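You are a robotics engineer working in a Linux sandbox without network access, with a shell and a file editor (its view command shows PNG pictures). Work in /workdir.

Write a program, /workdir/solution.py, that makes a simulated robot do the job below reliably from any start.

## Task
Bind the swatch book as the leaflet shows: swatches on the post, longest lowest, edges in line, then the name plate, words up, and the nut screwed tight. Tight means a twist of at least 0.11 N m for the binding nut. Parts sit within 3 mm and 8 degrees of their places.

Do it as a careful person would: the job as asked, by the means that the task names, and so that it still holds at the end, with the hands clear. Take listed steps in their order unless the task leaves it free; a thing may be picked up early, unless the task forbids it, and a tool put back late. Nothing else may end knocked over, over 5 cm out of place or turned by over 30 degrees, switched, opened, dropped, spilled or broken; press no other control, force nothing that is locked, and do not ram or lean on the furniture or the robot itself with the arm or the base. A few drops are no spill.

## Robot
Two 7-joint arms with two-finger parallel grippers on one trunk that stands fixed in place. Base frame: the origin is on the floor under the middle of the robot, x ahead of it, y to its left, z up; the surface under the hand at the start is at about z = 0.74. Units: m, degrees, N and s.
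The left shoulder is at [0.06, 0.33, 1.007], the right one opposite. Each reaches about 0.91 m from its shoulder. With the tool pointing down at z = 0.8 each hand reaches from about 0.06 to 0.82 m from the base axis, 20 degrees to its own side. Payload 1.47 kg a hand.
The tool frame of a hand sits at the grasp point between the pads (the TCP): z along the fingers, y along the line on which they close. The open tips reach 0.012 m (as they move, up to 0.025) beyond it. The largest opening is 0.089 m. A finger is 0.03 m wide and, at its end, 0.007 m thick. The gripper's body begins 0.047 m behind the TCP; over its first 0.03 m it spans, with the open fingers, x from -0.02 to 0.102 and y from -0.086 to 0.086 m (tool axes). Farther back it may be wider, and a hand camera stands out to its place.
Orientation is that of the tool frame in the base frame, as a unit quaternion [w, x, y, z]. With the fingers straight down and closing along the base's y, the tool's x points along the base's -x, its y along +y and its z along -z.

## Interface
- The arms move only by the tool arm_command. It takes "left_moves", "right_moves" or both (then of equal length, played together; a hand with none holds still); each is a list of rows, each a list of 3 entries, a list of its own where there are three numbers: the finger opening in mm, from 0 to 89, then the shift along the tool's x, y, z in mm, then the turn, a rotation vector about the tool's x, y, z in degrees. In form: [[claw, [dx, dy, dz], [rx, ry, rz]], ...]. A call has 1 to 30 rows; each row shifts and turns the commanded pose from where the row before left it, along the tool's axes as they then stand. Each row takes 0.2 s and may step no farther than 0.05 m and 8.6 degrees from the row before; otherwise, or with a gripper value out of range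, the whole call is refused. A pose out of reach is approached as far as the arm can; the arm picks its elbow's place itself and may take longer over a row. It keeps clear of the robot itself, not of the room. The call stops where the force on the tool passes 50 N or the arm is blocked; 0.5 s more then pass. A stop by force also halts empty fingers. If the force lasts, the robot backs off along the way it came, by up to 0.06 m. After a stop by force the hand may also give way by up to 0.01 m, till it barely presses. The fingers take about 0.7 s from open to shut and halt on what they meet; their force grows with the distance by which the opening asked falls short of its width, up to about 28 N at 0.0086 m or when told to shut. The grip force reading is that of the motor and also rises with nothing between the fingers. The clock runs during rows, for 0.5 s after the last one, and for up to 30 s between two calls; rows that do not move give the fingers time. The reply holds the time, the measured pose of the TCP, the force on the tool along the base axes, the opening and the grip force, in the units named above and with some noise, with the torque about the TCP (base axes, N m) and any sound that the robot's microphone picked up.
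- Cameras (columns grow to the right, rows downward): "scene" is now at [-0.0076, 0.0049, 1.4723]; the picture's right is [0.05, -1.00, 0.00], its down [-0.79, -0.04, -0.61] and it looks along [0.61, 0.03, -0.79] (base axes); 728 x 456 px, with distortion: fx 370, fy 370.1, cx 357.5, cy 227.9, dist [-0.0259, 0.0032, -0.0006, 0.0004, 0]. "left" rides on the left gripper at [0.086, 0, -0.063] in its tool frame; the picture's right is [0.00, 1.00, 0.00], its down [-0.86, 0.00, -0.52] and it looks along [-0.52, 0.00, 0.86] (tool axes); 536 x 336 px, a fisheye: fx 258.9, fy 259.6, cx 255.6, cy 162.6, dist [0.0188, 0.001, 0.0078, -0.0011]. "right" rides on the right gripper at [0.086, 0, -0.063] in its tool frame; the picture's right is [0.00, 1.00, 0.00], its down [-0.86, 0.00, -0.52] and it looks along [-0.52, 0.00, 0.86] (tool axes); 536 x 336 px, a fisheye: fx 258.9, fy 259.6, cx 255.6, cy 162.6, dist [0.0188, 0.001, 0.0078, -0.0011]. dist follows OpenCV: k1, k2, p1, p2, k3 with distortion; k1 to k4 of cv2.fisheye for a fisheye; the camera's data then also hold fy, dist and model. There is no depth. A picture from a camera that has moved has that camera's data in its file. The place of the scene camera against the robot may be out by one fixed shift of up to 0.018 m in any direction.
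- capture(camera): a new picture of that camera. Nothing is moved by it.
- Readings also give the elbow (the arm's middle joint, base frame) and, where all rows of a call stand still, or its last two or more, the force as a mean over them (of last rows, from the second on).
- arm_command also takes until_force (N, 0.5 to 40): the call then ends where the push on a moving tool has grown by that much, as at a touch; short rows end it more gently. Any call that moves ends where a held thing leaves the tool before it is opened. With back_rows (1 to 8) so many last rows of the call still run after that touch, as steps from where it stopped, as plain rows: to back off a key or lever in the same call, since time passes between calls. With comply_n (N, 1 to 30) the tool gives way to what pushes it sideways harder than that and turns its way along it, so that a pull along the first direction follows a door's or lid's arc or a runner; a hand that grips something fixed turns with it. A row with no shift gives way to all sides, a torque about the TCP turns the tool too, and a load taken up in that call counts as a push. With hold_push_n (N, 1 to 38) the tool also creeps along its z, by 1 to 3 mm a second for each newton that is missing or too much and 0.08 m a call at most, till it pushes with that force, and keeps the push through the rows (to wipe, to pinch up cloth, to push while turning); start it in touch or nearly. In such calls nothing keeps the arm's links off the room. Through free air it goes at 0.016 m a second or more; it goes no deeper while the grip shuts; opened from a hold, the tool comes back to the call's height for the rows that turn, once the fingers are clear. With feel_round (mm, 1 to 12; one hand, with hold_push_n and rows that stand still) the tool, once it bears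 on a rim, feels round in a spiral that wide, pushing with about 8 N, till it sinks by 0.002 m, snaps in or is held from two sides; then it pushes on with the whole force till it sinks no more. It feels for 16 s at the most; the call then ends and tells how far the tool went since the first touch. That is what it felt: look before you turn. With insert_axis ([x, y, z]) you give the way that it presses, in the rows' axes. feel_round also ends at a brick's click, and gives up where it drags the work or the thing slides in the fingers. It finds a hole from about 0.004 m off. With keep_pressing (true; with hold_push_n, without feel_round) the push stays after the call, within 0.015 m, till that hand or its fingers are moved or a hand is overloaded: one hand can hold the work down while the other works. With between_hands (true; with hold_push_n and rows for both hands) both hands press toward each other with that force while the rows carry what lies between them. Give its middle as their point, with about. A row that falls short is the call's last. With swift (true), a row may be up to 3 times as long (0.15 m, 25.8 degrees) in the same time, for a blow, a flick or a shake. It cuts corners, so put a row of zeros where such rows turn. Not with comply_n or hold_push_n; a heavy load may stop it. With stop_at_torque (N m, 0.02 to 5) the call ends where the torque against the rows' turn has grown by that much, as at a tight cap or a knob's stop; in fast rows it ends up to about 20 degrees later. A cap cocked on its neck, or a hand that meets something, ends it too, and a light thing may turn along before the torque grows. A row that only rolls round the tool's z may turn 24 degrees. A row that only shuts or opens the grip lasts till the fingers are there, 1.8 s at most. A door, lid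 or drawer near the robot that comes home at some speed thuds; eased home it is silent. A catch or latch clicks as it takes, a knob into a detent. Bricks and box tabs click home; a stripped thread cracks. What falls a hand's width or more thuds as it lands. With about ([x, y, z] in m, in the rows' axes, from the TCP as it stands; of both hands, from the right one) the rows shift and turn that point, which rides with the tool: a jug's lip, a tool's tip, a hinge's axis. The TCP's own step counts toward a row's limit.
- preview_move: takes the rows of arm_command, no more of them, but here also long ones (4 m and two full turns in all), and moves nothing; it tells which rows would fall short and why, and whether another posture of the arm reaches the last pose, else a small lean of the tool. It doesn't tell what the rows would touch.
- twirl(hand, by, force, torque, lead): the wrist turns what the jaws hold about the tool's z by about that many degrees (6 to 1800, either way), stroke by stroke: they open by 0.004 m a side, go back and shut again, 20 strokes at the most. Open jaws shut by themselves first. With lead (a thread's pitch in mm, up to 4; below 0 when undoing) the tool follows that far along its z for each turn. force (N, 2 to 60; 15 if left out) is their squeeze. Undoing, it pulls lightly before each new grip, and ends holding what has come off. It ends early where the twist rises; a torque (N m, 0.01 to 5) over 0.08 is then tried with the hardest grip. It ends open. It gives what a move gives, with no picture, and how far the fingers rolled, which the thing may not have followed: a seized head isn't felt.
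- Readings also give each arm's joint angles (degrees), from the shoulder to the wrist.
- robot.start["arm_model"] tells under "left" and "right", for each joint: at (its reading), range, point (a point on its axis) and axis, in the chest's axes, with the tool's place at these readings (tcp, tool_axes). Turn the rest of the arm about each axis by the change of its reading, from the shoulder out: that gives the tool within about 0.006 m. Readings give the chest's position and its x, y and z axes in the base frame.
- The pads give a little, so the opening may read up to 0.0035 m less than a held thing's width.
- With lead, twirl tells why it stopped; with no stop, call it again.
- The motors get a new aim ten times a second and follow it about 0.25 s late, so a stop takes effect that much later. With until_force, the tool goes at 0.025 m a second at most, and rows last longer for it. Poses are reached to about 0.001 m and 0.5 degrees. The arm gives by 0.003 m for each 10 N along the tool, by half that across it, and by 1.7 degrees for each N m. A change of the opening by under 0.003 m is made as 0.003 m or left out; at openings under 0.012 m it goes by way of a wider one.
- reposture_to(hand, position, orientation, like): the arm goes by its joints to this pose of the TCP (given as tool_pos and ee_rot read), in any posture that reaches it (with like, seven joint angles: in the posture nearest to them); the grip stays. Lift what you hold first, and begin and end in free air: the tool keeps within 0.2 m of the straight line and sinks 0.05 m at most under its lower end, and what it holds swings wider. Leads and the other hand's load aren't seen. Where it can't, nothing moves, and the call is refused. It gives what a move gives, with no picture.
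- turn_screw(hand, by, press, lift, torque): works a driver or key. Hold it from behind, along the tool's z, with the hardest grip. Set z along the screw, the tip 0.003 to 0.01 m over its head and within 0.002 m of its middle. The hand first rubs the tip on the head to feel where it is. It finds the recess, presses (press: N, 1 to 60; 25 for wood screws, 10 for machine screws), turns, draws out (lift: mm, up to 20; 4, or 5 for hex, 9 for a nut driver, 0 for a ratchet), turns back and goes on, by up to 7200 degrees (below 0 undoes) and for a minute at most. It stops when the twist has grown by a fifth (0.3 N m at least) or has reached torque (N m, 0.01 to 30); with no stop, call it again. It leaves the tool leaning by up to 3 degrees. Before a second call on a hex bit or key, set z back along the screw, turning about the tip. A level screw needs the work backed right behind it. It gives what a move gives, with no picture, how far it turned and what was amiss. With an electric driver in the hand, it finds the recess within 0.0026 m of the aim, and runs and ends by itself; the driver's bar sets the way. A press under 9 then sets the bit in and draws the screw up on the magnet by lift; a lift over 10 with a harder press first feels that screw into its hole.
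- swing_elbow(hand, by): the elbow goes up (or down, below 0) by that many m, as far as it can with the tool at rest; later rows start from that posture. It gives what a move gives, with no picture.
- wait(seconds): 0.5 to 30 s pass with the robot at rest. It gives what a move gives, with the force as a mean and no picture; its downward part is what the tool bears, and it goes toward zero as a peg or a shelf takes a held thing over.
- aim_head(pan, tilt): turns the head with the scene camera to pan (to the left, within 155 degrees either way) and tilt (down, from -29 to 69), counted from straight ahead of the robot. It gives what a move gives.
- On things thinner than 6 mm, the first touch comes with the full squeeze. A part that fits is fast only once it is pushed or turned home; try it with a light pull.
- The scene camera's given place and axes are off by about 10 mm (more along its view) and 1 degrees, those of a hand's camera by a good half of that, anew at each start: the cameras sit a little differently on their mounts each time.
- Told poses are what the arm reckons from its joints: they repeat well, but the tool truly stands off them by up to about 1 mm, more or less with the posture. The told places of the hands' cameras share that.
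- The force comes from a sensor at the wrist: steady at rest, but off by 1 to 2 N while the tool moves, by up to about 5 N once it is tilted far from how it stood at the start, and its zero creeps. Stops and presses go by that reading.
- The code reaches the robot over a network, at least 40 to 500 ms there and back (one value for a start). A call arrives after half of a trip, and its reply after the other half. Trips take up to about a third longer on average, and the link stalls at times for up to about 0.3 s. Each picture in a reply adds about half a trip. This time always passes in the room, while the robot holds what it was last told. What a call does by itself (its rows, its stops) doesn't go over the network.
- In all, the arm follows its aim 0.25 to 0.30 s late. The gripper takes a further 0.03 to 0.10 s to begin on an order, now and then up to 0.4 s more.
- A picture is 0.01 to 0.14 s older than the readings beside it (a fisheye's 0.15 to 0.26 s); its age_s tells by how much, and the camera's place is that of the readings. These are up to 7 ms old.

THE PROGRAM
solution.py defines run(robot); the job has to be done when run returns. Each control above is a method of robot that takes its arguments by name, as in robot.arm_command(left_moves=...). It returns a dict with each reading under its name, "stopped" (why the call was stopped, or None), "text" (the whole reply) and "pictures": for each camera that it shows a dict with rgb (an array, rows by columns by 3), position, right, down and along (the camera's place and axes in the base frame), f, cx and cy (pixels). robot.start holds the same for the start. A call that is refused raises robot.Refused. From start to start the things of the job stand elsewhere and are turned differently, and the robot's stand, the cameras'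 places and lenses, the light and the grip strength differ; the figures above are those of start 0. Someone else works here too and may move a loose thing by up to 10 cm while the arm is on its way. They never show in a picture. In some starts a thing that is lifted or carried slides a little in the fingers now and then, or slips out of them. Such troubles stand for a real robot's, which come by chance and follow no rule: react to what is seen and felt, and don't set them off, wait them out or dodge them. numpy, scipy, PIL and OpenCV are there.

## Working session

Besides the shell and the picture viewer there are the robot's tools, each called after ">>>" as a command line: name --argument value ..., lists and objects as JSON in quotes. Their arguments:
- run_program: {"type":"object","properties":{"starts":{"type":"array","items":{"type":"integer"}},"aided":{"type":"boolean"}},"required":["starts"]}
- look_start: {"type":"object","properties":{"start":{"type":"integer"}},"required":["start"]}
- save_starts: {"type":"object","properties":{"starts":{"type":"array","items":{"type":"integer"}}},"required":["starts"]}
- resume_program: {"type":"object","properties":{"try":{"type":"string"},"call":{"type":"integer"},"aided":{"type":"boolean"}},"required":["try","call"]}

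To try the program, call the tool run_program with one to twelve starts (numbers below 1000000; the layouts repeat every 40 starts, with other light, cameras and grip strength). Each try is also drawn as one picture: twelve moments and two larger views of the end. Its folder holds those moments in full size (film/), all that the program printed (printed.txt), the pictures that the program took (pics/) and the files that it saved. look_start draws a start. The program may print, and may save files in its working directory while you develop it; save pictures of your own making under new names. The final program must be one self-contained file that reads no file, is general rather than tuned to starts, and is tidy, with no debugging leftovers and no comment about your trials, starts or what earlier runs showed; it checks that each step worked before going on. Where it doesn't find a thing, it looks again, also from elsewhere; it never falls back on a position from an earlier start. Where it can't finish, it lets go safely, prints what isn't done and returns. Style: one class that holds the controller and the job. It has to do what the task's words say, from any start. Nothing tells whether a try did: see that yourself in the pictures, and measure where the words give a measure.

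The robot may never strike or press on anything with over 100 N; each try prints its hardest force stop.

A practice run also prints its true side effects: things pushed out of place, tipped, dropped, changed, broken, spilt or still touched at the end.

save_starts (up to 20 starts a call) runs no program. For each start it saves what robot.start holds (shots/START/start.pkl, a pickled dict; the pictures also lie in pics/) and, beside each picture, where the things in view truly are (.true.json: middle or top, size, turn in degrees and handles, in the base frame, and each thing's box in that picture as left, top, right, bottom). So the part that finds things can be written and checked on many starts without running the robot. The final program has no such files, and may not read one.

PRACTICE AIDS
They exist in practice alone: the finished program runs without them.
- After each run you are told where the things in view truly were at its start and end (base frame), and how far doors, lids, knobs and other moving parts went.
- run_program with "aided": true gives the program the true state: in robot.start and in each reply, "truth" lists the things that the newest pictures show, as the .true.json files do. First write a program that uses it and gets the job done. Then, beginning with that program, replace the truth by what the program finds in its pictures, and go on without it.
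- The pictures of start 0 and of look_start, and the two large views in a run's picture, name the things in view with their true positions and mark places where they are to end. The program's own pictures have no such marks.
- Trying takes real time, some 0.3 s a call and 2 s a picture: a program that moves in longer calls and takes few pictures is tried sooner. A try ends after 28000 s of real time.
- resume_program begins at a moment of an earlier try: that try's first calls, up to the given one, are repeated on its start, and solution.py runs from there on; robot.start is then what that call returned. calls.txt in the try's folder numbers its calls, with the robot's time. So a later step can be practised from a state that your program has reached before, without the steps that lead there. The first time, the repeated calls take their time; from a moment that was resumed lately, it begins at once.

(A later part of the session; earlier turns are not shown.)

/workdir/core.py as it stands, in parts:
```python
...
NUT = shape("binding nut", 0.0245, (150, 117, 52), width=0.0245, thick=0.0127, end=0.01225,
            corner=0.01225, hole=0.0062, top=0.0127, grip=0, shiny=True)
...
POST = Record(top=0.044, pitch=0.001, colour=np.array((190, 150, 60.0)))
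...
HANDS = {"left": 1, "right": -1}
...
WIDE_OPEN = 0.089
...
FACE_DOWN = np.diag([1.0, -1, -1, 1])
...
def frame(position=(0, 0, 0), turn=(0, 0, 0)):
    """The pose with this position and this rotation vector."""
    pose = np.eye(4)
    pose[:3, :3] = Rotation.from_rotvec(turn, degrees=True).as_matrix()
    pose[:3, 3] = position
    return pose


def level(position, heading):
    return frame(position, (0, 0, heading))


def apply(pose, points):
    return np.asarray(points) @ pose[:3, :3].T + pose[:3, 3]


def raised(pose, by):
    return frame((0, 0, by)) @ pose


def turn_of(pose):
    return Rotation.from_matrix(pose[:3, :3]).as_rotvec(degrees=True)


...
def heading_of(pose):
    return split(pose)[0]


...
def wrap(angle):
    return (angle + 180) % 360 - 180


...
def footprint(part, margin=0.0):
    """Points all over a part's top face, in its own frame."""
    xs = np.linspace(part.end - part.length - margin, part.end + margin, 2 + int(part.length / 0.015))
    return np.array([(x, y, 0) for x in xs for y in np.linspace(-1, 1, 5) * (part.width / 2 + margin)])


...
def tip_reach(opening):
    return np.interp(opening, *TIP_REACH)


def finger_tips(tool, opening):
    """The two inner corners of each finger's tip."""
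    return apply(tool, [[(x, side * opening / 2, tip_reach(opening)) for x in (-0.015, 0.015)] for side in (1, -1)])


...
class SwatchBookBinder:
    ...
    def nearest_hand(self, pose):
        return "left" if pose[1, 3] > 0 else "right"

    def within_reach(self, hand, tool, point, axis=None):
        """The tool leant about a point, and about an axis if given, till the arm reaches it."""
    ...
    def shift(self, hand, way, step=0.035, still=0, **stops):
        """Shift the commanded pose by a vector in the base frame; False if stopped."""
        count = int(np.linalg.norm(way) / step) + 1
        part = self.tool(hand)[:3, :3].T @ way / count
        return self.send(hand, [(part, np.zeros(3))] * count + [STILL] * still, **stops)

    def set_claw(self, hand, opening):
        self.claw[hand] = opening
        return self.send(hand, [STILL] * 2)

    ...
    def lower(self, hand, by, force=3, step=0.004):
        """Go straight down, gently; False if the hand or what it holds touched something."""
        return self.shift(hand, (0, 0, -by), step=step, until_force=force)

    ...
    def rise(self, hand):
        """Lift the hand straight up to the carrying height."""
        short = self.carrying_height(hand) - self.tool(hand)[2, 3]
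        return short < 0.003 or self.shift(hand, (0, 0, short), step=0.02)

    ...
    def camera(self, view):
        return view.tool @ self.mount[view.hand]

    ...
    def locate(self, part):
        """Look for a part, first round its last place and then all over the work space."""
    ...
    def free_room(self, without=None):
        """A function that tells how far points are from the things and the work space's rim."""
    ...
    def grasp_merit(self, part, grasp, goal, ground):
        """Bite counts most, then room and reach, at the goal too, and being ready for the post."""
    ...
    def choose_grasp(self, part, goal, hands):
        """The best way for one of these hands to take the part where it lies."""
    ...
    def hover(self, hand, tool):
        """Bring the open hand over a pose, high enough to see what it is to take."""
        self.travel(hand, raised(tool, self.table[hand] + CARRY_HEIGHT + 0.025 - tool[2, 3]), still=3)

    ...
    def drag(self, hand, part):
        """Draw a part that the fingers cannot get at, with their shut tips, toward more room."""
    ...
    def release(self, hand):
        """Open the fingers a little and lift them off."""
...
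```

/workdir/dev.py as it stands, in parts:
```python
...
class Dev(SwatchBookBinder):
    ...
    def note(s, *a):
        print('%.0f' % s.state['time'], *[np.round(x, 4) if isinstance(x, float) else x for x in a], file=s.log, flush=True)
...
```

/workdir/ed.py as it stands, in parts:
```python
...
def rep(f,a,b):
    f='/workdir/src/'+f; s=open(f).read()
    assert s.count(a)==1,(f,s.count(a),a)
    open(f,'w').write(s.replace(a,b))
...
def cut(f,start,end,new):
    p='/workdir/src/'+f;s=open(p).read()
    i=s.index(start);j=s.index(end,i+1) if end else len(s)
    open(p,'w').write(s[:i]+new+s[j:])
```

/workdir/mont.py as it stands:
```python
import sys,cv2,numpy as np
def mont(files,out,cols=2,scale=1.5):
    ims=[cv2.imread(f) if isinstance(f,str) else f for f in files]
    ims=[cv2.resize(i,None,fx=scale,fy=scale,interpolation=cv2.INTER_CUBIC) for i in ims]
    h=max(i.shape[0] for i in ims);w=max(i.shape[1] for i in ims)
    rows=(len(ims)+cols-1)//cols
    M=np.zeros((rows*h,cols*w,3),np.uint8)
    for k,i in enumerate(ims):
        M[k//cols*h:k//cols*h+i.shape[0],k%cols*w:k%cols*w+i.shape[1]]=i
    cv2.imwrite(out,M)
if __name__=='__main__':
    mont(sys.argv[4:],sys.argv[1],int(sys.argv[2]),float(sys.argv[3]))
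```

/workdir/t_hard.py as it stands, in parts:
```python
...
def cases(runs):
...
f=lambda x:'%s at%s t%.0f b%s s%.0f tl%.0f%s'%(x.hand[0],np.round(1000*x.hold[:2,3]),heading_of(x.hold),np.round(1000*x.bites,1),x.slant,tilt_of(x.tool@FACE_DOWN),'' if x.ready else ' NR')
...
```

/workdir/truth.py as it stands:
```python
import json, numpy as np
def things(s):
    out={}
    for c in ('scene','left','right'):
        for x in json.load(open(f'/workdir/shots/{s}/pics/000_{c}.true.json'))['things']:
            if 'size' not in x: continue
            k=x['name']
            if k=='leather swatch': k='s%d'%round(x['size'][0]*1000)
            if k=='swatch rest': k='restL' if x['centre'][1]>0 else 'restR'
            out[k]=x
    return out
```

```bash
cd /workdir && cat src/50_job.py
```

```text
    # -------------------------------------------------------------- handling

    def shape_grasp(self, hand, part, hold, follow, sideways, ground):
        """A grasp at a hold (a pose on the part's top face) that follows a share of the part's tilt.

        The tool leans as far as the reach asks, and only about the fingers' line unless sideways.
        The bites tell how far the tips get below the part's edges: with little, it rolls out.
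        """
        pose, depth = self.places[part.name] @ hold, max(0.006, part.thick - 0.002)
        width = part.width if abs(hold[0, 0]) > 0.5 else part.length
        heading, tilt = split(pose)
        tool = frame(pose[:3, 3], follow * tilt) @ level((0, 0, tip_reach(width) - depth), heading) @ FACE_DOWN
        tool = self.within_reach(hand, tool, pose[:3, 3], None if sideways else tool[:3, 1])
        edges = apply(pose, [[(x, side * width / 2, 0) for x in (-0.015, 0.015)] for side in (-1, 1)])
        bites = np.sort((edges - finger_tips(tool, width))[..., 2]) @ (0.3, 0.7)
        lift = max(bites.min() - depth, (ground(soles(tool, width)) - soles(tool, width)[:, 2]).max())
        slant = tilt_of(FACE_DOWN @ np.linalg.inv(tool) @ pose)
        ready = slant < 2 if part is NUT else part is BOARD or (hold[0, 0] > 0.5 and -0.042 < hold[0, 3] < -0.012 and slant < 15)
        return Record(hand=hand, tool=raised(tool, lift), hold=hold, width=width, bites=bites - lift, slant=slant, ready=ready)

    def grasp_merit(self, part, grasp, goal, ground):
        """Bite counts most, then room and reach, at the goal too, and being ready for the post."""
        hand, tools = grasp.hand, [grasp.tool]
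        if goal is not None:
            tools.append(goal @ np.linalg.inv(self.places[part.name]) @ grasp.tool)
        around = np.vstack([soles(tool, grasp.width, margin) for tool in tools for margin in (0.003, 0.009)])
        spare = min(self.spare_reach(hand, tool) for tool in tools)
        wrist = max(abs(wrap(heading_of(tool @ FACE_DOWN) - self.bearing(hand, tool))) for tool in tools)
        missed = sum(np.allclose(grasp.tool, tool, atol=0.1) and apart(grasp.tool, tool) < 0.008 for tool in self.misses)
        return (10 * min(*grasp.bites, 0.004) + 4 * min(max(grasp.bites), 0.006)
                - 0.03 * (ground(around) > around[:, 2] + 0.002).mean()
                + min(0, spare) + 0.2 * min(0.03, spare) + 0.01 * spare + 0.006 * grasp.ready
                - 0.07 * np.linalg.norm(grasp.hold[:2, 3] + (part.grip, 0)) - 2e-4 * grasp.slant - 0.008 * missed
                - 0.1 * max(0, apply(grasp.tool, (0.06, 0, 0))[0] - self.far)
                - 1e-5 * wrist - 1e-4 * max(0, wrist - 150))

    def choose_grasp(self, part, goal, hands):
        """The best way for one of these hands to take the part where it lies."""
        ground, grasps = self.ground(without=part), []
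        if part is NUT:
            holds = [level((0, 0, 0), turn) for turn in range(0, 360, 15)]
        else:
            xs = np.arange(0.01, part.end - part.length + 0.005, -0.005)
            holds = [level((x, 0, 0), turn) for x in xs for turn in (0, 180)]
            if part.length < WIDE_OPEN - 0.012:
                ys = np.arange(-0.02, 0.021, 0.005)
                holds += [level((part.end - part.length / 2, y, 0), turn) for y in ys for turn in (90, -90)]
        follows = (1, 0.5, 0) if tilt_of(self.places[part.name]) > 3 else (1,)
        for hand, hold, follow, sideways in itertools.product(hands, holds, follows, (True, False)):
            with suppress(RuntimeError):
                grasps.append(self.shape_grasp(hand, part, hold, follow, sideways, ground))
        if not grasps:
            raise RuntimeError(f"the {part.name} is out of reach")
        return max(grasps, key=lambda grasp: self.grasp_merit(part, grasp, goal, ground))

    def hover(self, hand, tool):
        """Bring the open hand over a pose, high enough to see what it is to take."""
        self.travel(hand, raised(tool, self.table[hand] + CARRY_HEIGHT + 0.025 - tool[2, 3]), still=3)

    def pick(self, part, goal=None):
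        """Look at the part and take it up; returns the hand, or None if the part was not got."""
        grasp, expected = self.choose_grasp(part, goal, HANDS), self.places[part.name]
        hand = grasp.hand
        self.note("grasp", part.name, hand, "at", 1000 * grasp.hold[:2, 3], round(heading_of(grasp.hold)), "bites", 1000 * grasp.bites, "slant", round(grasp.slant), "tilt", round(tilt_of(grasp.tool @ FACE_DOWN)), grasp.ready)  #D
        if min(grasp.bites) < 0.0015 * len(self.misses):
            self.drag(hand, part)
            self.misses = []
            self.locate(part)
            return None
        self.set_claw(hand, grasp.width + 0.012)
        if part is BOARD:
            self.inspect(hand)
        else:
            self.hover(hand, grasp.tool)
            if not self.see_again(self.look(hand), part):
                self.note("NOT FOUND", part.name)  #D
                self.locate(part)
                return None
        if apart(self.places[part.name], expected) > 0.015:
            self.note("MOVED", part.name)  #D
            return None
        grasp = self.choose_grasp(part, goal, [hand])
        self.set_claw(hand, grasp.width + 0.012)
        self.hover(hand, grasp.tool)
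        self.lower(hand, self.tool(hand)[2, 3] - grasp.tool[2, 3])
        self.note("at pick", 1000 * (self.tool(hand) - grasp.tool)[:3, 3], 1000 * grasp.hold[:2, 3], round(heading_of(grasp.hold)), "bites", 1000 * grasp.bites)  #D
        if self.tool(hand)[2, 3] - grasp.tool[2, 3] < max(0.001, min(grasp.bites) - 0.003):
            self.grip(part, grasp, goal)
            if self.is_holding(hand) and self.rise(hand) and self.is_holding(hand):
                self.misses = []
                return hand
        self.note("PICK MISSED", part.name, self.opening(hand))  #D
        self.misses.append(grasp.tool)
        self.release(hand)
        self.locate(part)
        return None

    def grip(self, part, grasp, goal):
        """Shut the fingers on the part, and note how it sits in them and how high to carry it."""
        hand, place = grasp.hand, self.places[part.name]
        self.set_claw(hand, grasp.width - 0.006)
        tool = self.tool(hand)
        pose = FACE_DOWN @ np.linalg.inv(tool) @ place
        turn = 0 if part is NUT else -heading_of(grasp.hold)     # the fingers square the part
        pose = FACE_DOWN @ frame(pose[:3, 3], split(pose)[1]) @ level((0, 0, 0), turn)
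        height = CARRY_HEIGHT
        if goal is not None:        # the board is carried no higher than its way asks
            way = [apply(step @ pose, footprint(part, 0.005))
                   for step in self.path(hand, goal @ np.linalg.inv(pose), 0.01)]
            height = self.ground(without=part)(np.array(way)).max() - self.table[hand] + 0.007
        droop = tool[2, 3] - tip_reach(grasp.width) - apply(place, footprint(part))[:, 2].min() + part.thick
        self.held[hand] = Record(part=part, pose=pose, width=grasp.width, ready=grasp.ready,
                                 height=height + max(0, droop))
        self.note("gripped", part.name, self.opening(hand), self.state[hand + "_gripper_force"], 1000 * pose[:3, 3], self.state[hand + "_contact_force"], "height", self.held[hand].height)  #D

    def drag(self, hand, part):
        """Draw a part that the fingers cannot get at, with their shut tips, toward more room."""
        pose, ground = self.places[part.name], self.ground(without=part)
        face, centre = apply(pose, footprint(part)), middle(part, pose)
        beside = apply(pose, np.vstack([finger_room(part, grip) for grip in np.linspace(0, part.length - 2 * part.end, 6)]))

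        def merit(way):
            blocked = np.mean([ground(face + share * way) > face[:, 2] - part.thick + 0.002 for share in (0.3, 0.6, 1)])
            downhill = max(0, way @ pose[:3, 2] / np.linalg.norm(way))      # there the tips slide off
            return ((ground(beside + way) < beside[:, 2] - 0.004).mean() - 5 * blocked - downhill
                    - 3 * np.linalg.norm((centre + way)[:2] - (0.55, 0)))

        way = max((level((0, 0, 0), heading)[:3, 0] * length for heading in range(0, 360, 20) for length in (0.02, 0.04)), key=merit)
        tool = self.within_reach(hand, level(centre + (0, 0, tip_reach(0)), 90 * HANDS[hand]) @ FACE_DOWN, centre)
        self.note("DRAG", part.name, 1000 * way)  #D
        self.set_claw(hand, 0)
        self.hover(hand, tool)
        if not self.lower(hand, self.tool(hand)[2, 3] - tool[2, 3] + 0.01):
            self.send(hand, [STILL] * 2 + [(tool[:3, :3].T @ way / 10, np.zeros(3))] * 10,
                      hold_push_n=5, insert_axis=(-tool[2, :3]).tolist())
        self.rise(hand)
        self.set_claw(hand, WIDE_OPEN)

    def release(self, hand):
        """Open the fingers a little and lift them off."""
        if held := self.held[hand]:
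            pose = self.tool(hand) @ held.pose
            self.places[held.part.name] = level((*pose[:2, 3], self.table[hand] + held.part.top), heading_of(pose))
            self.set_claw(hand, held.width + 0.012)
            self.held[hand] = None
        self.rise(hand)

    def put_back(self, hand):
        """Lay the held part down: the nut on a bare spot, any other at its home."""
        held = self.held[hand]
        pose = self.homes[held.part.name]
        if held.part is NUT:
            spots = self.spots()
            pose = level(spots[self.bareness(spots).argmax()] + (0, 0, self.table[hand] + NUT.top),
                         heading_of(self.tool(hand) @ held.pose))
        tool = pose @ np.linalg.inv(held.pose)
        lift = max(0.005, self.carrying_height(hand) - tool[2, 3])
        if self.is_holding(hand) and self.travel(hand, raised(tool, lift), still=1):
            self.lower(hand, lift + 0.002, force=2.5)
        self.release(hand)

    def see_held(self, view):
        """Measure how the part sits in the fingers, and mask it out; False if it does not show."""
        held, fingers = self.held[view.hand], view.tool @ FACE_DOWN
        depth = held.pose[2, 3]
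        for side in (1, -1):
            self.hide(view, apply(fingers, [(x, side * y, -depth) for x in (0.012, -0.13) for y in (0.015, 0.04)]))

        def shown(pose):
            return self.support(view, held.part, pose, (0, 4, 4) if held.part is NUT else (0, 1, 3, 4, 4))

        expected = view.tool @ held.pose
        pose = self.fit([view], held.part, expected, place=0.002, height=0.0005, tilt=0.3, turn=0)
        self.note("held", 1000 * (np.linalg.inv(expected) @ pose)[:3, 3], self.edge_support(view, held.part, pose))  #D
        if shown(pose) < 0.85:
            slides = [expected @ frame((x, 0, z)) for x in np.arange(-0.012, 0.013, 0.004) for z in (0.002, -0.002)]
            loose = max((self.fit([view], held.part, slid, place=0.003, height=0.003, tilt=4, turn=1)
                         for slid in slides), key=shown)
            self.note("SLID?", shown(pose), shown(loose), 1000 * (np.linalg.inv(view.tool) @ loose)[:3, 3], turn_of(np.linalg.inv(fingers) @ loose))  #D
            if shown(loose) > shown(pose) + 0.1:
                pose = loose
        good = shown(pose) > 0.55
        if good:
            held.pose = np.linalg.inv(view.tool) @ pose
        points = self.outline(held.part)[0]
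        self.hide(view, apply(pose, np.vstack([points, points - (0, 0, held.part.thick)])))
        return good

    # -------------------------------------------------------------- stacking

    def inspect(self, hand):
        """Look at the book from above and note where it lies; returns the view."""
        for _ in range(4):
            book = self.places[BOARD.name]
            view = self.look_at(hand, middle(BOARD, book), heading_of(book), 0.19)
            if self.see_again(view, BOARD):
                return view
            self.note("BOOK NOT FOUND")  #D
            self.locate(BOARD)
        raise RuntimeError("the book does not show clearly")

    def bring_book(self):
        """Move the board if the hands cannot both work on it where it lies."""
        for _ in range(10):
            if self.book_place is not None and apart(self.book_place, self.places[BOARD.name]) < 0.008:
                return
            goal = self.better_place()
            if goal is None:
                self.book_place = self.places[BOARD.name]
            elif hand := self.pick(BOARD, goal):
                self.homes[BOARD.name] = goal
                self.put_back(hand)
                self.inspect(hand)
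        raise RuntimeError("the board could not be brought within reach")

    def thread(self, hand):
        """Put the held part's hole over the post and slide it down; False if it did not go on."""
        held, book = self.held[hand], self.places[BOARD.name]
        part, camera = held.part, self.mount[hand][:3, 3]
        heading = self.bearing(hand, book) if part is NUT else heading_of(book)
        top = np.array([*book[:2, 3], self.table[hand] + POST.top])
        for _ in range(4):
            above = 0.004 - camera[0], camera[1], self.carrying_height(hand) - top[2]
            lookout = level(top, heading) @ frame(above) @ FACE_DOWN
            if not self.travel(hand, self.within_reach(hand, lookout, apply(lookout, camera)), still=3):
                return False
            view = self.look(hand)
            if not self.see_held(view) or (top := self.find_post(view, top)) is None:
                return False
            hole = held.pose[:3, 3]
            hover = level(top + (0, 0, part.thick + 0.003), heading) @ np.linalg.inv(held.pose)
            if not self.settle(hand, hover, hole):
                return False
            self.note("hover", 1000 * (apply(self.tool(hand), hole) - top))  #D
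            if not self.lower(hand, 0.007, step=0.001) and part is NUT and self.is_holding(hand):
                self.send(hand, [STILL] * 3, hold_push_n=4, feel_round=3)
            depth = top[2] + part.thick - apply(self.tool(hand), hole)[2]
            self.note("through", 1000 * depth, 1000 * (apply(self.tool(hand), hole) - top), self.state[hand + "_contact_force"])  #D
            if depth > 0.003:
                self.slide_down(hand)
                return True
        return False

    def slide_down(self, hand):
        """Lower the threaded part till the finger tips near the stack, or the nut meets its thread."""
        part = self.held[hand].part
        if part is NUT:
            self.lower(hand, 0.003, step=0.001)
            return
        floor = self.table[hand] + BOARD.thick + self.layer_height(self.stacked) + 0.0007
        angles = np.radians(np.arange(0, 361, 45))
        circle = [(0, 0, 0), *((0.0007 * np.cos(a), 0.0007 * np.sin(a), 0.0005) for a in angles), (0, 0, 0.0005)]
        for _ in range(5):
            left = finger_tips(self.tool(hand), part.width)[..., 2].min() - floor
            if left < 0.001 or self.lower(hand, left, step=0.003) or not self.is_holding(hand):
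                break
            # It has caught on the step under the thread: circling under a light push frees it.
            self.send(hand, [(step, np.zeros(3)) for step in np.diff(circle, axis=0)])
        self.note("down", 1000 * (finger_tips(self.tool(hand), part.width)[..., 2].min() - floor), self.state[hand + "_contact_force"])  #D

    def is_on_post(self, view, part):
        """Whether the view shows the part on top of the stack, from beyond the post to its far end."""
        if part is NUT:
            return self.find_nut(view) is not None
        pose = raised(self.places[BOARD.name], self.layer_height(self.stacked + 1))
        if part is PLATE:
            return self.has_face_of(view, part, pose)
        far_end, before = part.end - part.length, PARTS[self.stacked - 1]
        lines = [[(x, y, 0) for y in (-0.015, -0.01, 0.01, 0.015)] for x in (0.008, far_end + 0.006, far_end - 0.007)]
        *ends, beyond = self.tint(np.median(self.colours(view, apply(pose, lines))[0], axis=1))
        change = self.tint(part.colour) - self.tint(before.colour)
        shares = (ends - (self.tint(BOARD.colour) if before is BOARD else beyond)) @ change / (change @ change)
        self.note("layer", part.name, shares)  #D
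        return shares.min() > 0.35

    def lies_on_stack(self, part):
        """Whether the place where the part was last seen is its seat on the post."""
        pose = np.linalg.inv(self.places[BOARD.name]) @ self.places[part.name]
        gap = pose[2, 3] - part.thick - self.layer_height(self.stacked)
        return np.linalg.norm(pose[:2, 3]) < 0.003 and (gap < 0.009 if part is NUT else gap < 0.002 and abs(heading_of(pose)) < 15)

    def add(self, part):
        """Put the next part on the post, trying again till the camera shows it there."""
        for _ in range(15):
            self.bring_book()
            if not (hand := self.pick(part)):
                continue
            if not self.held[hand].ready:
                self.put_back(hand)
                continue
            threaded = self.thread(hand)
            self.note("threaded" if threaded else "THREAD FAILED", part.name, self.opening(hand))  #D
            if not threaded and self.is_holding(hand):
                self.put_back(hand)
                self.inspect(hand)
                continue
            self.release(hand)
            if not (threaded and self.is_on_post(self.inspect(hand), part)):
                self.note("NOT ON POST", part.name)  #D
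                self.locate(part)
                if not self.lies_on_stack(part):
                    continue
            self.stacked += 1
            return
        raise RuntimeError(f"the {part.name} did not go onto the post")

    # --------------------------------------------------------------- binding

    def square_up(self, hand):
        """Close the fingers on the sides of the stack, which brings all its edges in line."""
        width = SWATCHES[0].width
        tool = self.places[BOARD.name] @ frame((-0.02, 0, tip_reach(width) + 0.001)) @ FACE_DOWN
        self.set_claw(hand, 0.08)
        self.travel(hand, raised(tool, self.carrying_height(hand) - tool[2, 3]))
        self.settle(hand, raised(tool, 0.04))
        if self.lower(hand, self.tool(hand)[2, 3] - tool[2, 3]):
            self.set_claw(hand, width - 0.004)
            self.note("squared", self.opening(hand), 1000 * (self.tool(hand) - tool)[:3, 3], self.state[hand + "_contact_force"])  #D
            self.set_claw(hand, 0.07)
        self.rise(hand)

    def steady(self, hand):
        """Press on the label with shut fingers, leaning away from the other arm; False if it is not felt."""
        label = apply(self.places[BOARD.name], (LABEL.end - 0.008, 0, 0))
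        label[2] = self.table[hand] + BOARD.top
        tool = level(label, -70 * HANDS[hand]) @ frame(turn=(0, -35, 0)) @ FACE_DOWN @ frame((0.015, 0, -tip_reach(0)))
        tool = self.within_reach(hand, tool, label)
        self.set_claw(hand, 0)
        self.move(hand, raised(tool, 0.07), still=1)
        distance, angle = self.miss(hand, raised(tool, 0.07))
        touched = distance < 0.004 and angle < 3 and not self.lower(hand, self.tool(hand)[2, 3] - tool[2, 3] + 0.005, step=0.003)
        self.note("steady", distance, angle, touched, 1000 * (self.tool(hand) - tool)[:3, 3], self.state[hand + "_joint angles"])  #D
        return touched and self.miss(hand, tool)[0] < 0.004 and self.send(
            hand, [STILL] * 3, hold_push_n=10, keep_pressing=True,
            insert_axis=(-self.tool(hand)[2, :3]).tolist())

    def roll(self, hand, by, sink=0.0, still=0, **stops):
        """Turn the tool about its z, clockwise from above, sinking so far meanwhile; False if stopped."""
        count = int(abs(by) / 22) + 1
        return self.send(hand, [((0, 0, sink / count), (0, 0, by / count))] * count + [STILL] * still, **stops)

    def tighten(self, hand):
        """Turn the nut in small steps till the fingers slip on it; returns the twist that it bore."""
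        zero, twists = self.state[hand + "_torque"][2], [0, 0]
        self.set_claw(hand, 0)
        while len(twists) < 16 and sorted(twists)[-2] < 1.4 * TIGHT:
            self.roll(hand, 7, still=3)
            twists.append(self.state[hand + "_torque"][2] - zero)
            if twists[-1] > 2.2 * TIGHT:
                return twists[-1]
        self.note("twists", np.array(twists))  #D
        return sorted(twists)[-2]

    def screw(self, hand, helper):
        """Screw the nut down stroke by stroke while the other hand holds the board; returns the twist."""
        book = self.places[BOARD.name]
        bearing = self.bearing(hand, book)
        heading = bearing + wrap(heading_of(book) - bearing)
        first = min(heading + 115, bearing + 165)       # the camera keeps off the helper's side
        stroke = first - max(heading - 115, bearing - 165)
        height = self.table[hand] + BOARD.thick + self.layer_height(len(LAYERS)) + 0.005 + tip_reach(NUT.width)
        self.set_claw(hand, NUT.width + 0.012)
        self.park(helper)
        self.travel(hand, level((*book[:2, 3], height + 0.035), first) @ FACE_DOWN)
        nut = self.find_nut(self.look(hand)) if self.steady(helper) else None
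        if nut is None:
            return 0
        tool = level((*nut[:2, 3], height), first) @ FACE_DOWN
        if not (self.settle(hand, raised(tool, 0.02)) and self.lower(hand, 0.02)):
            return 0
        seated, twist = False, 0
        for _ in range(int(11 * 360 / stroke)):
            if seated:
                twist = self.tighten(hand)
                if twist > 1.15 * TIGHT:
                    break
                seated = False
            else:
                self.set_claw(hand, 0)
                if abs(self.opening(hand) - NUT.width) > 0.0025:
                    break
                seated = not self.roll(hand, stroke, 2 * POST.pitch * stroke / 360, stop_at_torque=0.08)
                self.note("stroke", seated, np.round(1000 * (self.tool(hand) - tool)[:3, 3], 1), self.state[hand + "_contact_force"], self.state[hand + "_torque"], self.state[helper + "_contact_force"], self.state[hand + "_joint angles"][6])  #D
            self.set_claw(hand, NUT.width + 0.009)
            self.roll(hand, -((first - heading_of(self.tool(hand) @ FACE_DOWN) + 30) % 360 - 30))
            if self.miss(hand, tool)[0] > 0.001:
                self.move(hand, tool)
        self.set_claw(hand, NUT.width + 0.012)
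        return twist

    def bind(self):
        """Square the stack and screw the nut tight; returns the twist."""
        twist, crooked = 0, []
        for _ in range(4):
            self.bring_book()
            helper = "left" if heading_of(self.places[BOARD.name]) < 0 else "right"
            hand = other_hand(helper)
            self.inspect(hand)
            self.square_up(hand)
            view = self.inspect(hand)
            if self.find_nut(view) is None:
                self.stacked = len(LAYERS)
                self.locate(NUT)
                self.add(NUT)
                continue
            twist = self.screw(hand, helper)
            self.rise(hand)
            self.park(helper)
            view = self.inspect(hand)
            nut = self.find_nut(view)
            crooked = [part.name for index, part in enumerate(LAYERS) if self.is_out_of_line(view, index)]
            gap = None if nut is None else nut[2, 3] - NUT.thick - self.places[BOARD.name][2, 3] - self.layer_height(len(LAYERS))
            self.note("bound", twist, gap, crooked)  #D
            if twist > TIGHT and gap is not None and gap < 0.004 and not crooked:
                return twist
        raise RuntimeError(f"twist {twist:.2f} N m, out of line: {', '.join(crooked) or 'none'}")

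    def clear_hands(self):
        """Put down what is held and take both hands away from the work."""
        for hand in HANDS:
            try:
                if self.held[hand]:
                    self.put_back(hand)
                self.set_claw(hand, max(self.opening(hand) + 0.008, self.claw[hand]))
                self.park(hand)
            except (RuntimeError, self.robot.Refused) as trouble:
                print(f"The {hand} hand is not clear: {trouble}")

    def run(self):
        try:
            self.take_stock()
            for part in LAYERS + [NUT]:
                self.add(part)
            print(f"The book is bound; the nut bore a twist of {self.bind():.2f} N m.")
        except (RuntimeError, self.robot.Refused) as trouble:
            left = [f"{part.name} on the post" for part in PARTS[self.stacked:-1]] + ["edges in line, nut tight"]
            print(f"Stopped: {trouble}. Not done: {', '.join(left)}.")
        self.clear_hands()


def run(robot):
    SwatchBookBinder(robot).run()
```

```bash
cd /workdir && cat mk.sh && cat dev.py && cat r1.py && cat r_drop.py && cat ed.py && cat lg.sh odd.sh dl.sh && cat t_hard.py && ls runs | tail -30
```

```text
#!/bin/bash
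# usage: mk.sh [extra files]  -> solution.py
cd /workdir; cat src/*.py > core.py; cat core.py "$@" > solution.py


import pickle, time, traceback
np.set_printoptions(precision=2, suppress=True, linewidth=200)
KEYS = {p.name: ('s%d' % round(p.length * 1000) if 'swatch' in p.name else p.name) for p in PARTS}
class Dev(SwatchBookBinder):
    def __init__(s, robot):
        s.log = open('dev.txt', 'w'); s.shots = []; s.truth = robot.start.get('truth'); s.known = {}
        s.t0 = time.time()
        super().__init__(robot)
    def note(s, *a):
        print('%.0f' % s.state['time'], *[np.round(x, 4) if isinstance(x, float) else x for x in a], file=s.log, flush=True)
    def look(s, hand):
        r = s.robot.capture(camera=hand); s.truth = r.get('truth')
        v = s.make_view(hand, r['pictures'][hand])
        tag = '/'.join(f.name for f in traceback.extract_stack()[-4:-1])
        s.shots.append(dict(hand=hand, tag=tag, pic=r['pictures'][hand], state={k: x for k, x in s.state.items() if k not in ('pictures', 'truth', 'text', 'arm_model')}, truth=s.truth,
                            mount=s.mount[hand].copy(), table=s.table[hand], stacked=s.stacked, places=dict(s.places), held=s.held[hand] and Record(**s.held[hand].__dict__), colour=dict(s.table_colour), claw=dict(s.claw)))
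        ch = []
        for x in s.truth or []:
            if 'size' not in x: continue
            k = x['name']
            if k == 'leather swatch': k = 's%d' % round(1000 * max(x['size'][:2]))
            elif k == 'swatch rest': k = 'restL' if x['centre'][1] > 0 else 'restR'
            now = np.array([*(1000 * np.array(x['centre'])), x['yaw'], x['tilt']])
            if k in s.known and (abs(now - s.known[k])[[0, 1, 2, 4]].max() > 3 or abs(wrap(now[3] - s.known[k][3])) > 3): ch.append('%s%s' % (k, np.round(now).astype(int).tolist())); s.known[k] = now
            s.known.setdefault(k, now)
        s.note('look', len(s.shots) - 1, hand, tag, 'j', *np.round(s.state[hand + '_joint angles']).astype(int), *ch)
        return v
    def reposture(s, hand, goal):
        s.note('reposture', hand, goal[:3, 3], s.state[hand + '_joint angles']); super().reposture(hand, goal)
    def send(s, hand, rows, **k):
        r = super().send(hand, rows, **k)
        if not r: s.note('stop', hand, traceback.extract_stack()[-3].name, s.state['stopped'].split(':', 1)[-1][:70], 'F', s.state[hand + '_contact_force'], 'p', s.state[hand + '_tool_pos'])
        for l in s.state['text'].split('\n'):
            if any(w in l for w in ('sound', 'thud', 'crack', 'click', 'short', 'heard', 'microphone')): s.note('TEXT', l[:200])
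        return r
    def dump(s):
        st = {k: x for k, x in s.robot.start.items()}
        pickle.dump(dict(shots=s.shots, start=st, me={k: x for k, x in s.__dict__.items() if k not in ('robot', 'log', 'shots', 'state')}), open('dev.pkl', 'wb'))
        s.note('end real', time.time() - s.t0, 'cpu', time.process_time())
    def tr(s, hand, t=''):
        T = s.robot.capture(camera=hand).get('truth') or []
        s.note(t, 'tcp', np.round(1000 * s.tool(hand)[:3, 3], 1), 'hd %.0f' % heading_of(s.tool(hand) @ FACE_DOWN), 'F', s.state[hand + '_contact_force'], 'T', s.state[hand + '_torque'], 'w', s.opening(hand),
               [(x['name'][-5:], [round(1000 * c) for c in x['centre']], x['yaw'], x['tilt']) for x in T if x['name'] in ('binding nut', 'back board', 'name plate')])
    def T(s, hand, part, t=''):
        T = s.robot.capture(camera=hand).get('truth') or []
        x = [x for x in T if 'size' in x and (x['name'] == part.name or x['name'] == 'leather swatch' and 'swatch' in part.name and abs(max(x['size'][:2]) - part.length) < 0.004)]
        s.note(t, part.name, 'tcp', np.round(1000 * s.tool(hand)[:3, 3], 1), 'F', s.state[hand + '_contact_force'], 'w', s.opening(hand), s.state[hand + '_gripper_force'], [([round(1000 * c) for c in y['centre']], y['yaw'], y['tilt']) for y in x])
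        return x[0] if x else None
def run(robot):
    b = Dev(robot)
    try:
        b.run()
    finally:
        b.dump()
class Drop(Dev):
    def travel(s, hand, goal, still=2):
        h = s.held[hand]
        if h and s.left.get(h.part.name, 0) > 0:
            s.left[h.part.name] -= 1
            other = other_hand(hand)
            if HANDS[other] * (s.tool(other)[1, 3] - goal[1, 3]) < 0.3: s.park(other)
            s.rise(hand)
            above = raised(goal, max(0, s.carrying_height(hand) - goal[2, 3]))
            P = s.path(hand, above, 0.005); f = s.rng.uniform(0.1, 1)
            s.move(hand, P[int(f * (len(P) - 1))])
            c = s.claw[hand]; s.set_claw(hand, h.width + 0.006); s.set_claw(hand, c)
            s.T(hand, h.part, 'DROPPED %.2f' % f)
            return False
        return super().travel(hand, goal, still)
    def add(s, part):
        t = s.state['time']; super().add(part); s.note('ADDED', part.name, 'in %.0f' % (s.state['time'] - t))
    def bind(s): return 0
def run(robot):
    b = Drop(robot); b.left = {p.name: 1 for p in PARTS}; b.rng = np.random.default_rng(int(1e5 * abs(robot.start['left_tool_pos'][1])))
    try:
        b.run()
    finally:
        b.dump()
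import sys
def rep(f,a,b):
    f='/workdir/src/'+f; s=open(f).read()
    assert s.count(a)==1,(f,s.count(a),a)
    open(f,'w').write(s.replace(a,b))
H,A,E,S,J='10_head.py','20_arm.py','30_eye.py','40_survey.py','50_job.py'
def cut(f,start,end,new):
    p='/workdir/src/'+f;s=open(p).read()
    i=s.index(start);j=s.index(end,i+1) if end else len(s)
    open(p,'w').write(s[:i]+new+s[j:])
#!/bin/bash
# usage: lg.sh RUN [from] [n]
sed 's/ pronged buckle\[[^]]*\]//g; s/ the force on the tool changed by as much as was asked; the commanded / touch/; s/ j -\?[0-9]* -\?[0-9]* -\?[0-9]* -\?[0-9]* -\?[0-9]* -\?[0-9]* -\?[0-9]*//; s/\([0-9]\.[0-9][0-9]\)[0-9][0-9][0-9]\+/\1/g' /workdir/runs/$1/dev.txt | awk -v f=${2:-0} '$1>=f' | head -${3:-60} | cut -c1-${W:-190}
#!/bin/bash
for r in "$@"; do echo "== $r"; W=${W:-170} /workdir/lg.sh $r 0 9999 | grep "left the tool\|confirm \|DRAG\|SLID\|NOT \|MISSED\|MOVED\|FAILED\|TEXT\|bound\|twists\|steady\|end real" | head -${N:-22}; done
#!/bin/bash
# drop summary
for r in "$@"; do echo "== $r"; grep "DROPPED\|ADDED" /workdir/runs/$r/dev.txt | sed 's/ tcp.*\[(\[/ [/; s/)\]//; s/ swatch//' | awk '/DROPPED/{printf "%s ", $0; next} {print "->", $NF}' | sed 's/DROPPED //' | cut -c1-150; echo; done
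from off import *
import time
def cases(runs):
    for run in runs:
        D=load(run);sh=D['shots'];last=None
        for i,x in enumerate(sh[:-1]):
            if 'confirm' in x['tag'] and 'confirm' in sh[i-1]['tag'] and 'confirm' not in sh[i+1]['tag']:
                b,v=restore(D,i+1)
                for k in ('fixtures','area','far','homes'): setattr(b,k,D['me'][k])
                ch=[p for p in PARTS if not np.allclose(b.places[p.name],x['places'][p.name])]
                if ch: yield run,i+1,b,ch[0],ch[0] is not last;last=ch[0]
f=lambda x:'%s at%s t%.0f b%s s%.0f tl%.0f%s'%(x.hand[0],np.round(1000*x.hold[:2,3]),heading_of(x.hold),np.round(1000*x.bites,1),x.slant,tilt_of(x.tool@FACE_DOWN),'' if x.ready else ' NR')
if __name__=='__main__':
    for run,i,b,p,first in cases(sys.argv[1:]):
        if not first: continue
        t=time.time();g=b.choose_grasp(p,None,HANDS);q=b.places[p.name]
        print(run[4:],i,p.name[:6],'tilt',np.round(turn_of(np.linalg.inv(level((0,0,0),heading_of(q)))@q)[:2]),f(g),'%.1fs'%(time.time()-t))
021_start0
022_start18
022_start3
022_start32
023_start3
024_start18
024_start3
024_start32
024_start35
025_start3
026_start18
026_start22
026_start25
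026_start30
026_start35
026_start36
026_start43
026_start5
027_start43
028_start18
028_start3
028_start30
029_start2
029_start25
029_start39
029_start8
030_start2
030_start39
030_start7
030_start8
```

```bash
cd /workdir && grep -n "green" runs/030_start39/dev.txt | cut -c1-200 | tail -42; cat off.py
```

```text
223:787 confirm green swatch [515.66 -40.91 750.61] -80.7838 16.2551 [0.9  1.   0.52 0.95] [0.82 0.92 0.85 0.95] [np.True_, np.True_] True
224:787 grasp green swatch left at [-75.   0.] 0 bites [14.64  0.66] slant 16 tilt 0 False
227:800 seen green swatch [-0.92 -0.04  0.27] -0.0566 [0.62 0.83 0.43 0.83 1.  ] True
229:809 gripped green swatch 0.044 0.7 [74.41  0.31 15.47] [0.1, -0.7, 1.7] height 0.0634
230:810 PICK MISSED green swatch 0.044
234:832 confirm green swatch [517.66 -40.18 750.41] -81.5734 15.2612 [1.   1.   0.5  0.92] [0.45 0.91 0.74 0.92] [np.True_, np.True_] True
235:832 grasp green swatch left at [-70.   0.] 0 bites [2.27 2.27] slant 0 tilt 15 False
238:844 seen green swatch [-0.44 -0.29  0.13] 0.2965 [0.43 0.24 0.58 0.83 0.83] True
239:844 NOT FOUND green swatch
243:863 confirm green swatch [517.7  -40.23 750.51] -81.7273 15.9337 [0.91 1.   0.57 0.95] [0.42 0.9  0.79 0.96] [np.True_, np.True_] True
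244:863 grasp green swatch left at [-70.   0.] 0 bites [1.64 1.64] slant 0 tilt 16 False
247:875 seen green swatch [-0.35 -0.24  0.11] 0.3959 [0.74 0.32 0.55 0.86 0.71] True
250:883 gripped green swatch 0.0412 0.0 [69.86 -1.08 21.79] [0.5, 0.0, 1.1] height 0.0682
251:884 PICK MISSED green swatch 0.0444
255:905 confirm green swatch [513.51 -41.   750.73] -77.6383 17.4242 [0.94 1.   0.54 0.95] [0.47 0.75 0.86 0.95] [np.True_, np.True_] True
256:905 grasp green swatch right at [-70.   0.] 180 bites [1.2 1.2] slant 0 tilt 17 False
257:905 DRAG green swatch [ 37.59 -13.68   0.  ]
262:936 confirm green swatch [514.98 -41.2  750.53] -78.3465 15.2221 [0.97 1.   0.78 1.  ] [0.44 0.88 0.8  0.98] [np.True_, np.True_] True
263:936 grasp green swatch left at [-70.   0.] 0 bites [0.87 0.87] slant 0 tilt 15 False
265:946 seen green swatch [-0.14 -0.12  0.04] 0.6622 [0.48 0.28 0.61 0.82 1.  ] True
266:946 NOT FOUND green swatch
270:967 confirm green swatch [514.83 -41.19 750.85] -77.9521 15.5338 [0.91 1.   0.79 0.99] [0.26 0.79 0.76 0.96] [np.True_, np.True_] True
271:967 grasp green swatch left at [-70.   0.] 0 bites [1.43 1.43] slant 0 tilt 16 False
274:981 seen green swatch [-0.25 -0.54  0.1 ] 0.1873 [0.55 0.28 0.6  0.8  1.  ] True
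276:990 gripped green swatch 0.0444 0.0 [79.78  0.19 16.8 ] [0.7, 0.6, 0.9] height 0.0643
277:991 PICK MISSED green swatch 0.0444
281:1014 confirm green swatch [518.37 -41.34 751.01] -80.3081 14.2585 [0.99 1.   0.38 0.97] [0.47 0.98 0.71 0.9 ] [np.True_, np.True_] True
282:1014 grasp green swatch left at [-70.   0.] 0 bites [3. 3.] slant 0 tilt 14 False
285:1026 seen green swatch [-0.62 -0.15  0.16] 0.0399 [0.81 0.28 0.02 0.82 1.  ] True
286:1026 NOT FOUND green swatch
290:1045 confirm green swatch [518.37 -41.36 750.28] -80.3791 14.9421 [0.99 1.   0.62 0.95] [0.49 0.81 0.92 0.94] [np.True_, np.True_] True
291:1045 grasp green swatch left at [-70.   0.] 0 bites [2.32 2.32] slant 0 tilt 15 False
294:1056 seen green swatch [-0.25 -0.37  0.09] 0.1955 [0.6  0.25 0.65 0.83 1.  ] True
296:1064 gripped green swatch 0.0436 0.3 [69.1  -1.3  20.79] [0.4, 0.3, 1.2] height 0.0665
297:1065 PICK MISSED green swatch 0.0436
301:1086 confirm green swatch [514.61 -42.11 750.44] -76.4681 13.7237 [1.   1.   0.84 0.98] [0.4  0.87 0.85 0.9 ] [np.True_, np.True_] True
302:1086 grasp green swatch right at [-80.   0.] 180 bites [-1.11 10.73] slant 14 tilt 0 False
303:1086 DRAG green swatch [40.  0.  0.]
308:1118 confirm green swatch [516.71 -41.95 749.73] -76.1924 12.6021 [0.94 1.   0.95 1.  ] [0.53 0.86 0.59 0.92] [np.True_, np.True_] True
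309:1118 grasp green swatch left at [-80.   0.] 0 bites [ 9.67 -1.22] slant 13 tilt 0 False
310:1118 DRAG green swatch [40.  0.  0.]
315:1158 confirm green swatch [520.09 -41.85 748.17] -76.868 10.4963 [1.   1.   0.89 0.98] [0.4  0.68 0.85 0.9 ] [np.True_, np.True_] True
import pickle,numpy as np,importlib,sys
from types import SimpleNamespace as NS
from core import *
from truth import things
np.set_printoptions(precision=2,suppress=True,linewidth=200)
KEY={p.name:('s%d'%round(p.length*1000) if 'swatch' in p.name else p.name) for p in LAYERS+[NUT,BOARD]}
def fake(d): return SwatchBookBinder(NS(start=d))
def true_pose(p,T):
    t=T[KEY[p.name]];return level([*t['centre'][:2],0.74+p.top],t['yaw']+180)@frame((p.length/2-p.end,0,0))
import cv2,glob
from mont import mont
def load(run):
    D=pickle.load(open(f'/workdir/runs/{run}/dev.pkl','rb'));return D
def restore(D,i,final=True):
    s=D['shots'][i];b=fake(D['start']);b.note=print;b.state=s['state'];b.mount=dict(D['me']['mount']);b.table=dict(D['me']['table']);b.table_colour=D['me']['table_colour']
    if not final: b.mount[s['hand']]=s['mount']
    b.stacked=s['stacked'];b.places=dict(s['places']);b.held[s['hand']]=s['held']
    if s['held']: s['held'].part=[p for p in LAYERS+[NUT,BOARD] if p.name==s['held'].part.name][0]
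    return b,b.make_view(s['hand'],s['pic'])
def truths(T):
    out={}
    for x in T or []:
        if 'size' in x: out['s%d'%round(x['size'][0]*1000) if x['name']=='leather swatch' else x['name']]=x
    return out
def draw(b,v,items=(),k=1,mask=False,crop=None):
    im=v.rgb[...,::-1].astype(np.uint8).copy()
    if mask: im[v.free<1]=im[v.free<1]//2+np.uint8([100,0,0])
    x0,y0,x1,y1=crop or (0,0,im.shape[1],im.shape[0]);x0=max(0,x0);y0=max(0,y0)
    im=cv2.resize(im[y0:y1,x0:x1],None,fx=k,fy=k,interpolation=cv2.INTER_CUBIC)
    for part,pose in items:
        if pose is None: continue
        for p in b.project(v,apply(pose,b.outline(part)[0])): cv2.circle(im,(int(round((p[0]-x0+.5)*k-.5)),int(round((p[1]-y0+.5)*k-.5))),0 if k<3 else 1,(0,255,255) if part is not POST else (255,0,255),-1)
    return im
```

```bash
cd /workdir && rm -rf v/src_030 && cp -r src v/src_030 && cat > e1.py <<'EOF'
from ed import *
cut(J,'    def drag(self, hand, part):','    def release(self, hand):','''    def pushes(self, part):
        """The free ways to push a part by an edge: the shut finger tips' start and the length."""
        pose, ground = self.places[part.name], self.ground(without=part)
        centre = pose @ frame((part.end - part.length / 2, 0, 0))
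        underside = apply(pose, footprint(part, -0.003)) - (0, 0, part.thick)
        for turn, length in itertools.product(range(0, 360, 90), (0.012, 0.025, 0.045, 0.07, 0.1)):
            way = level((0, 0, 0), heading_of(pose) + turn)[:3, 0] * length
            if ((ground(underside + way) > np.maximum(underside[:, 2] + 0.002, ground(underside))).any()
                    or not self.area[:, 0].min() + 0.02 < centre[0, 3] + way[0] < self.far):
                continue
            for aside in (0, -0.012, 0.012):
                edge = apply(centre @ level((0, 0, 0), turn), (-(part.width if turn % 180 else part.length) / 2, aside, 0))
                start = level(edge, heading_of(pose) + turn) @ frame((-0.012, 0, 0))
                swept = apply(start, [(x, y, 0) for x in np.arange(-0.009, length + 0.013, 0.003) for y in (-0.017, 0, 0.017)])
                start[2, 3] = max(ground(swept).max() + 0.0007, edge[2] - 0.008)
                if start[2, 3] < edge[2] - 0.002:
                    yield start, length
                    break

    def shove(self, part, grasp):
        """Push a part to where it offers a clearly better grasp than this; False if there is no such place."""
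        pose, ground = self.places[part.name], self.ground(without=part)
        best, best_merit = None, self.grasp_merit(part, grasp, None, ground) + 0.008
        for start, length in list(self.pushes(part)):
            self.places[part.name] = frame(start[:3, 0] * length) @ pose
            with suppress(RuntimeError):
                merit = self.grasp_merit(part, self.choose_grasp(part, None, HANDS), None, ground) - 0.03 * length
                if merit > best_merit:
                    best, best_merit = (start, length), merit
        self.places[part.name] = pose
        self.note("SHOVE", part.name, best and (round(wrap(heading_of(best[0]) - heading_of(pose))), best[1], 1000 * best[0][:3, 3]), best_merit - self.grasp_merit(part, grasp, None, ground))  #D
        if best is None:
            return False
        start, length = best
        hand, way = self.nearest_hand(start), start[:3, 0] * (length + 0.005)
        turn = min((90, -90), key=lambda turn: abs(wrap(heading_of(start) + turn - self.bearing(hand, start))))
        tool = self.within_reach(hand, start @ level((0, 0, tip_reach(0)), turn) @ FACE_DOWN, start[:3, 3])
        tool = raised(tool, start[2, 3] - finger_tips(tool, 0)[..., 2].min())
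        self.set_claw(hand, 0)
        self.hover(hand, tool)
        if not self.lower(hand, self.tool(hand)[2, 3] - tool[2, 3]):
            self.shift(hand, (0, 0, 0.001))
        self.shift(hand, way, step=0.004, until_force=5)
        self.shift(hand, -0.003 * start[:3, 0])
        self.rise(hand)
        self.set_claw(hand, WIDE_OPEN)
        self.misses = []
        return True

''')
rep(J,'''        if min(grasp.bites) < 0.0015 * len(self.misses):
            self.drag(hand, part)
            self.misses = []
            self.locate(part)
''','''        if (min(grasp.bites) < 0.003 or len(self.misses) > 1) and self.shove(part, grasp):
            self.locate(part)
''')
rep(J,'''        heading = self.bearing(hand, book) if part is NUT else heading_of(book)
        top = np.array([*book[:2, 3], self.table[hand] + POST.top])
''','''        heading, top = heading_of(book), np.array([*book[:2, 3], self.table[hand] + POST.top])
        if part is NUT:     # any heading will do: take one that holds it over bare table, off the edge
            room, bearing = self.free_room(without=NUT), self.bearing(hand, book)
            heading = bearing + max(range(-120, 121, 20), key=lambda turn: min(
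                0.04, room(apply(level(top, bearing + turn), (-camera[0], 0, 0)))) - 1e-4 * abs(turn))
''')
EOF
python3 e1.py && ./mk.sh && cat > t_shove.py <<'EOF'
from t_hard import *
for run,i,b,p,first in cases(sys.argv[1:]):
    if not first: continue
    g=b.choose_grasp(p,None,HANDS);q=b.places[p.name]
    if min(g.bites)>0.0035: continue
    print(run[4:],i,p.name[:6],'tilt',np.round(turn_of(np.linalg.inv(level((0,0,0),heading_of(q)))@q)[:2]),f(g),[(round(wrap(heading_of(s)-heading_of(q))),l) for s,l in b.pushes(p)])
    t=time.time()
    b.set_claw=lambda *a:1/0
    try: b.shove(p,g)
    except ZeroDivisionError: pass
    print('   %.1fs'%(time.time()-t))
EOF
export OMP_NUM_THREADS=1 OPENBLAS_NUM_THREADS=1; python3 t_shove.py 029_start2 029_start25 029_start39 029_start8 030_start2 030_start39 030_start7 030_start8
```

```text
start25 81 orange tilt [-1.  0.] r at[-25.   0.] t0 b[2.9 2.9] s0 tl1 [(0, 0.012), (0, 0.025), (90, 0.012), (90, 0.025), (180, 0.012), (180, 0.025), (180, 0.045), (180, 0.07), (180, 0.1), (-90, 0.012), (-90, 0.025), (-90, 0.045), (-90, 0.07)]
SHOVE orange swatch None 0.008
   1.2s
start39 58 green  tilt [-13.   3.] l at[0. 0.] t0 b[0.9 0.9] s0 tl13 NR []
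SHOVE green swatch None 0.008000000000000002
   0.0s
start8 67 orange tilt [-1. -0.] r at[-25.   0.] t0 b[2.7 2.7] s0 tl1 [(0, 0.012), (0, 0.025), (0, 0.045), (0, 0.07), (0, 0.1), (90, 0.012), (90, 0.025), (90, 0.045), (-180, 0.012), (-180, 0.025), (-180, 0.045), (-180, 0.07), (-180, 0.1), (-90, 0.012), (-90, 0.025), (-90, 0.045), (-90, 0.07), (-90, 0.1)]
SHOVE orange swatch (90, 0.045, array([ 746.91, -164.61,  757.7 ])) 0.024626017011112847
   1.9s
start2 54 orange tilt [-22.   0.] r at[-25.   0.] t0 b[ 9.  -0.1] s11 tl11 [(0, 0.012), (0, 0.025), (0, 0.045), (0, 0.07), (0, 0.1), (90, 0.012), (-180, 0.012), (-180, 0.025), (-180, 0.045), (-180, 0.07), (-180, 0.1)]
SHOVE orange swatch (0, 0.1, array([ 685.2 , -214.12,  757.7 ])) 0.04028086457932313
   3.0s
start39 35 red sw tilt [ 7. -0.] r at[-25.   0.] t0 b[3.1 9.4] s7 tl0 [(90, 0.012), (90, 0.025), (-180, 0.012), (-180, 0.025), (-90, 0.012), (-90, 0.025), (-90, 0.045), (-90, 0.07), (-90, 0.1)]
SHOVE red swatch (-90, 0.045, array([ 514.59, -226.64,  757.7 ])) 0.008434517839418884
   2.9s
start39 49 green  tilt [-20.  -0.] l at[-15.   0.] t0 b[1.6 1.6] s0 tl20 []
SHOVE green swatch None 0.008
   0.0s
start8 62 orange tilt [-1. -0.] r at[-25.   0.] t0 b[2.8 2.8] s0 tl1 [(0, 0.012), (0, 0.025), (0, 0.045), (0, 0.07), (0, 0.1), (90, 0.012), (90, 0.025), (90, 0.045), (-180, 0.012), (-180, 0.025), (-180, 0.045), (-180, 0.07), (-180, 0.1), (-90, 0.012), (-90, 0.025), (-90, 0.045), (-90, 0.07), (-90, 0.1)]
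SHOVE orange swatch (90, 0.045, array([ 744.7 , -165.91,  757.7 ])) 0.02333521829434767
   2.0s
```

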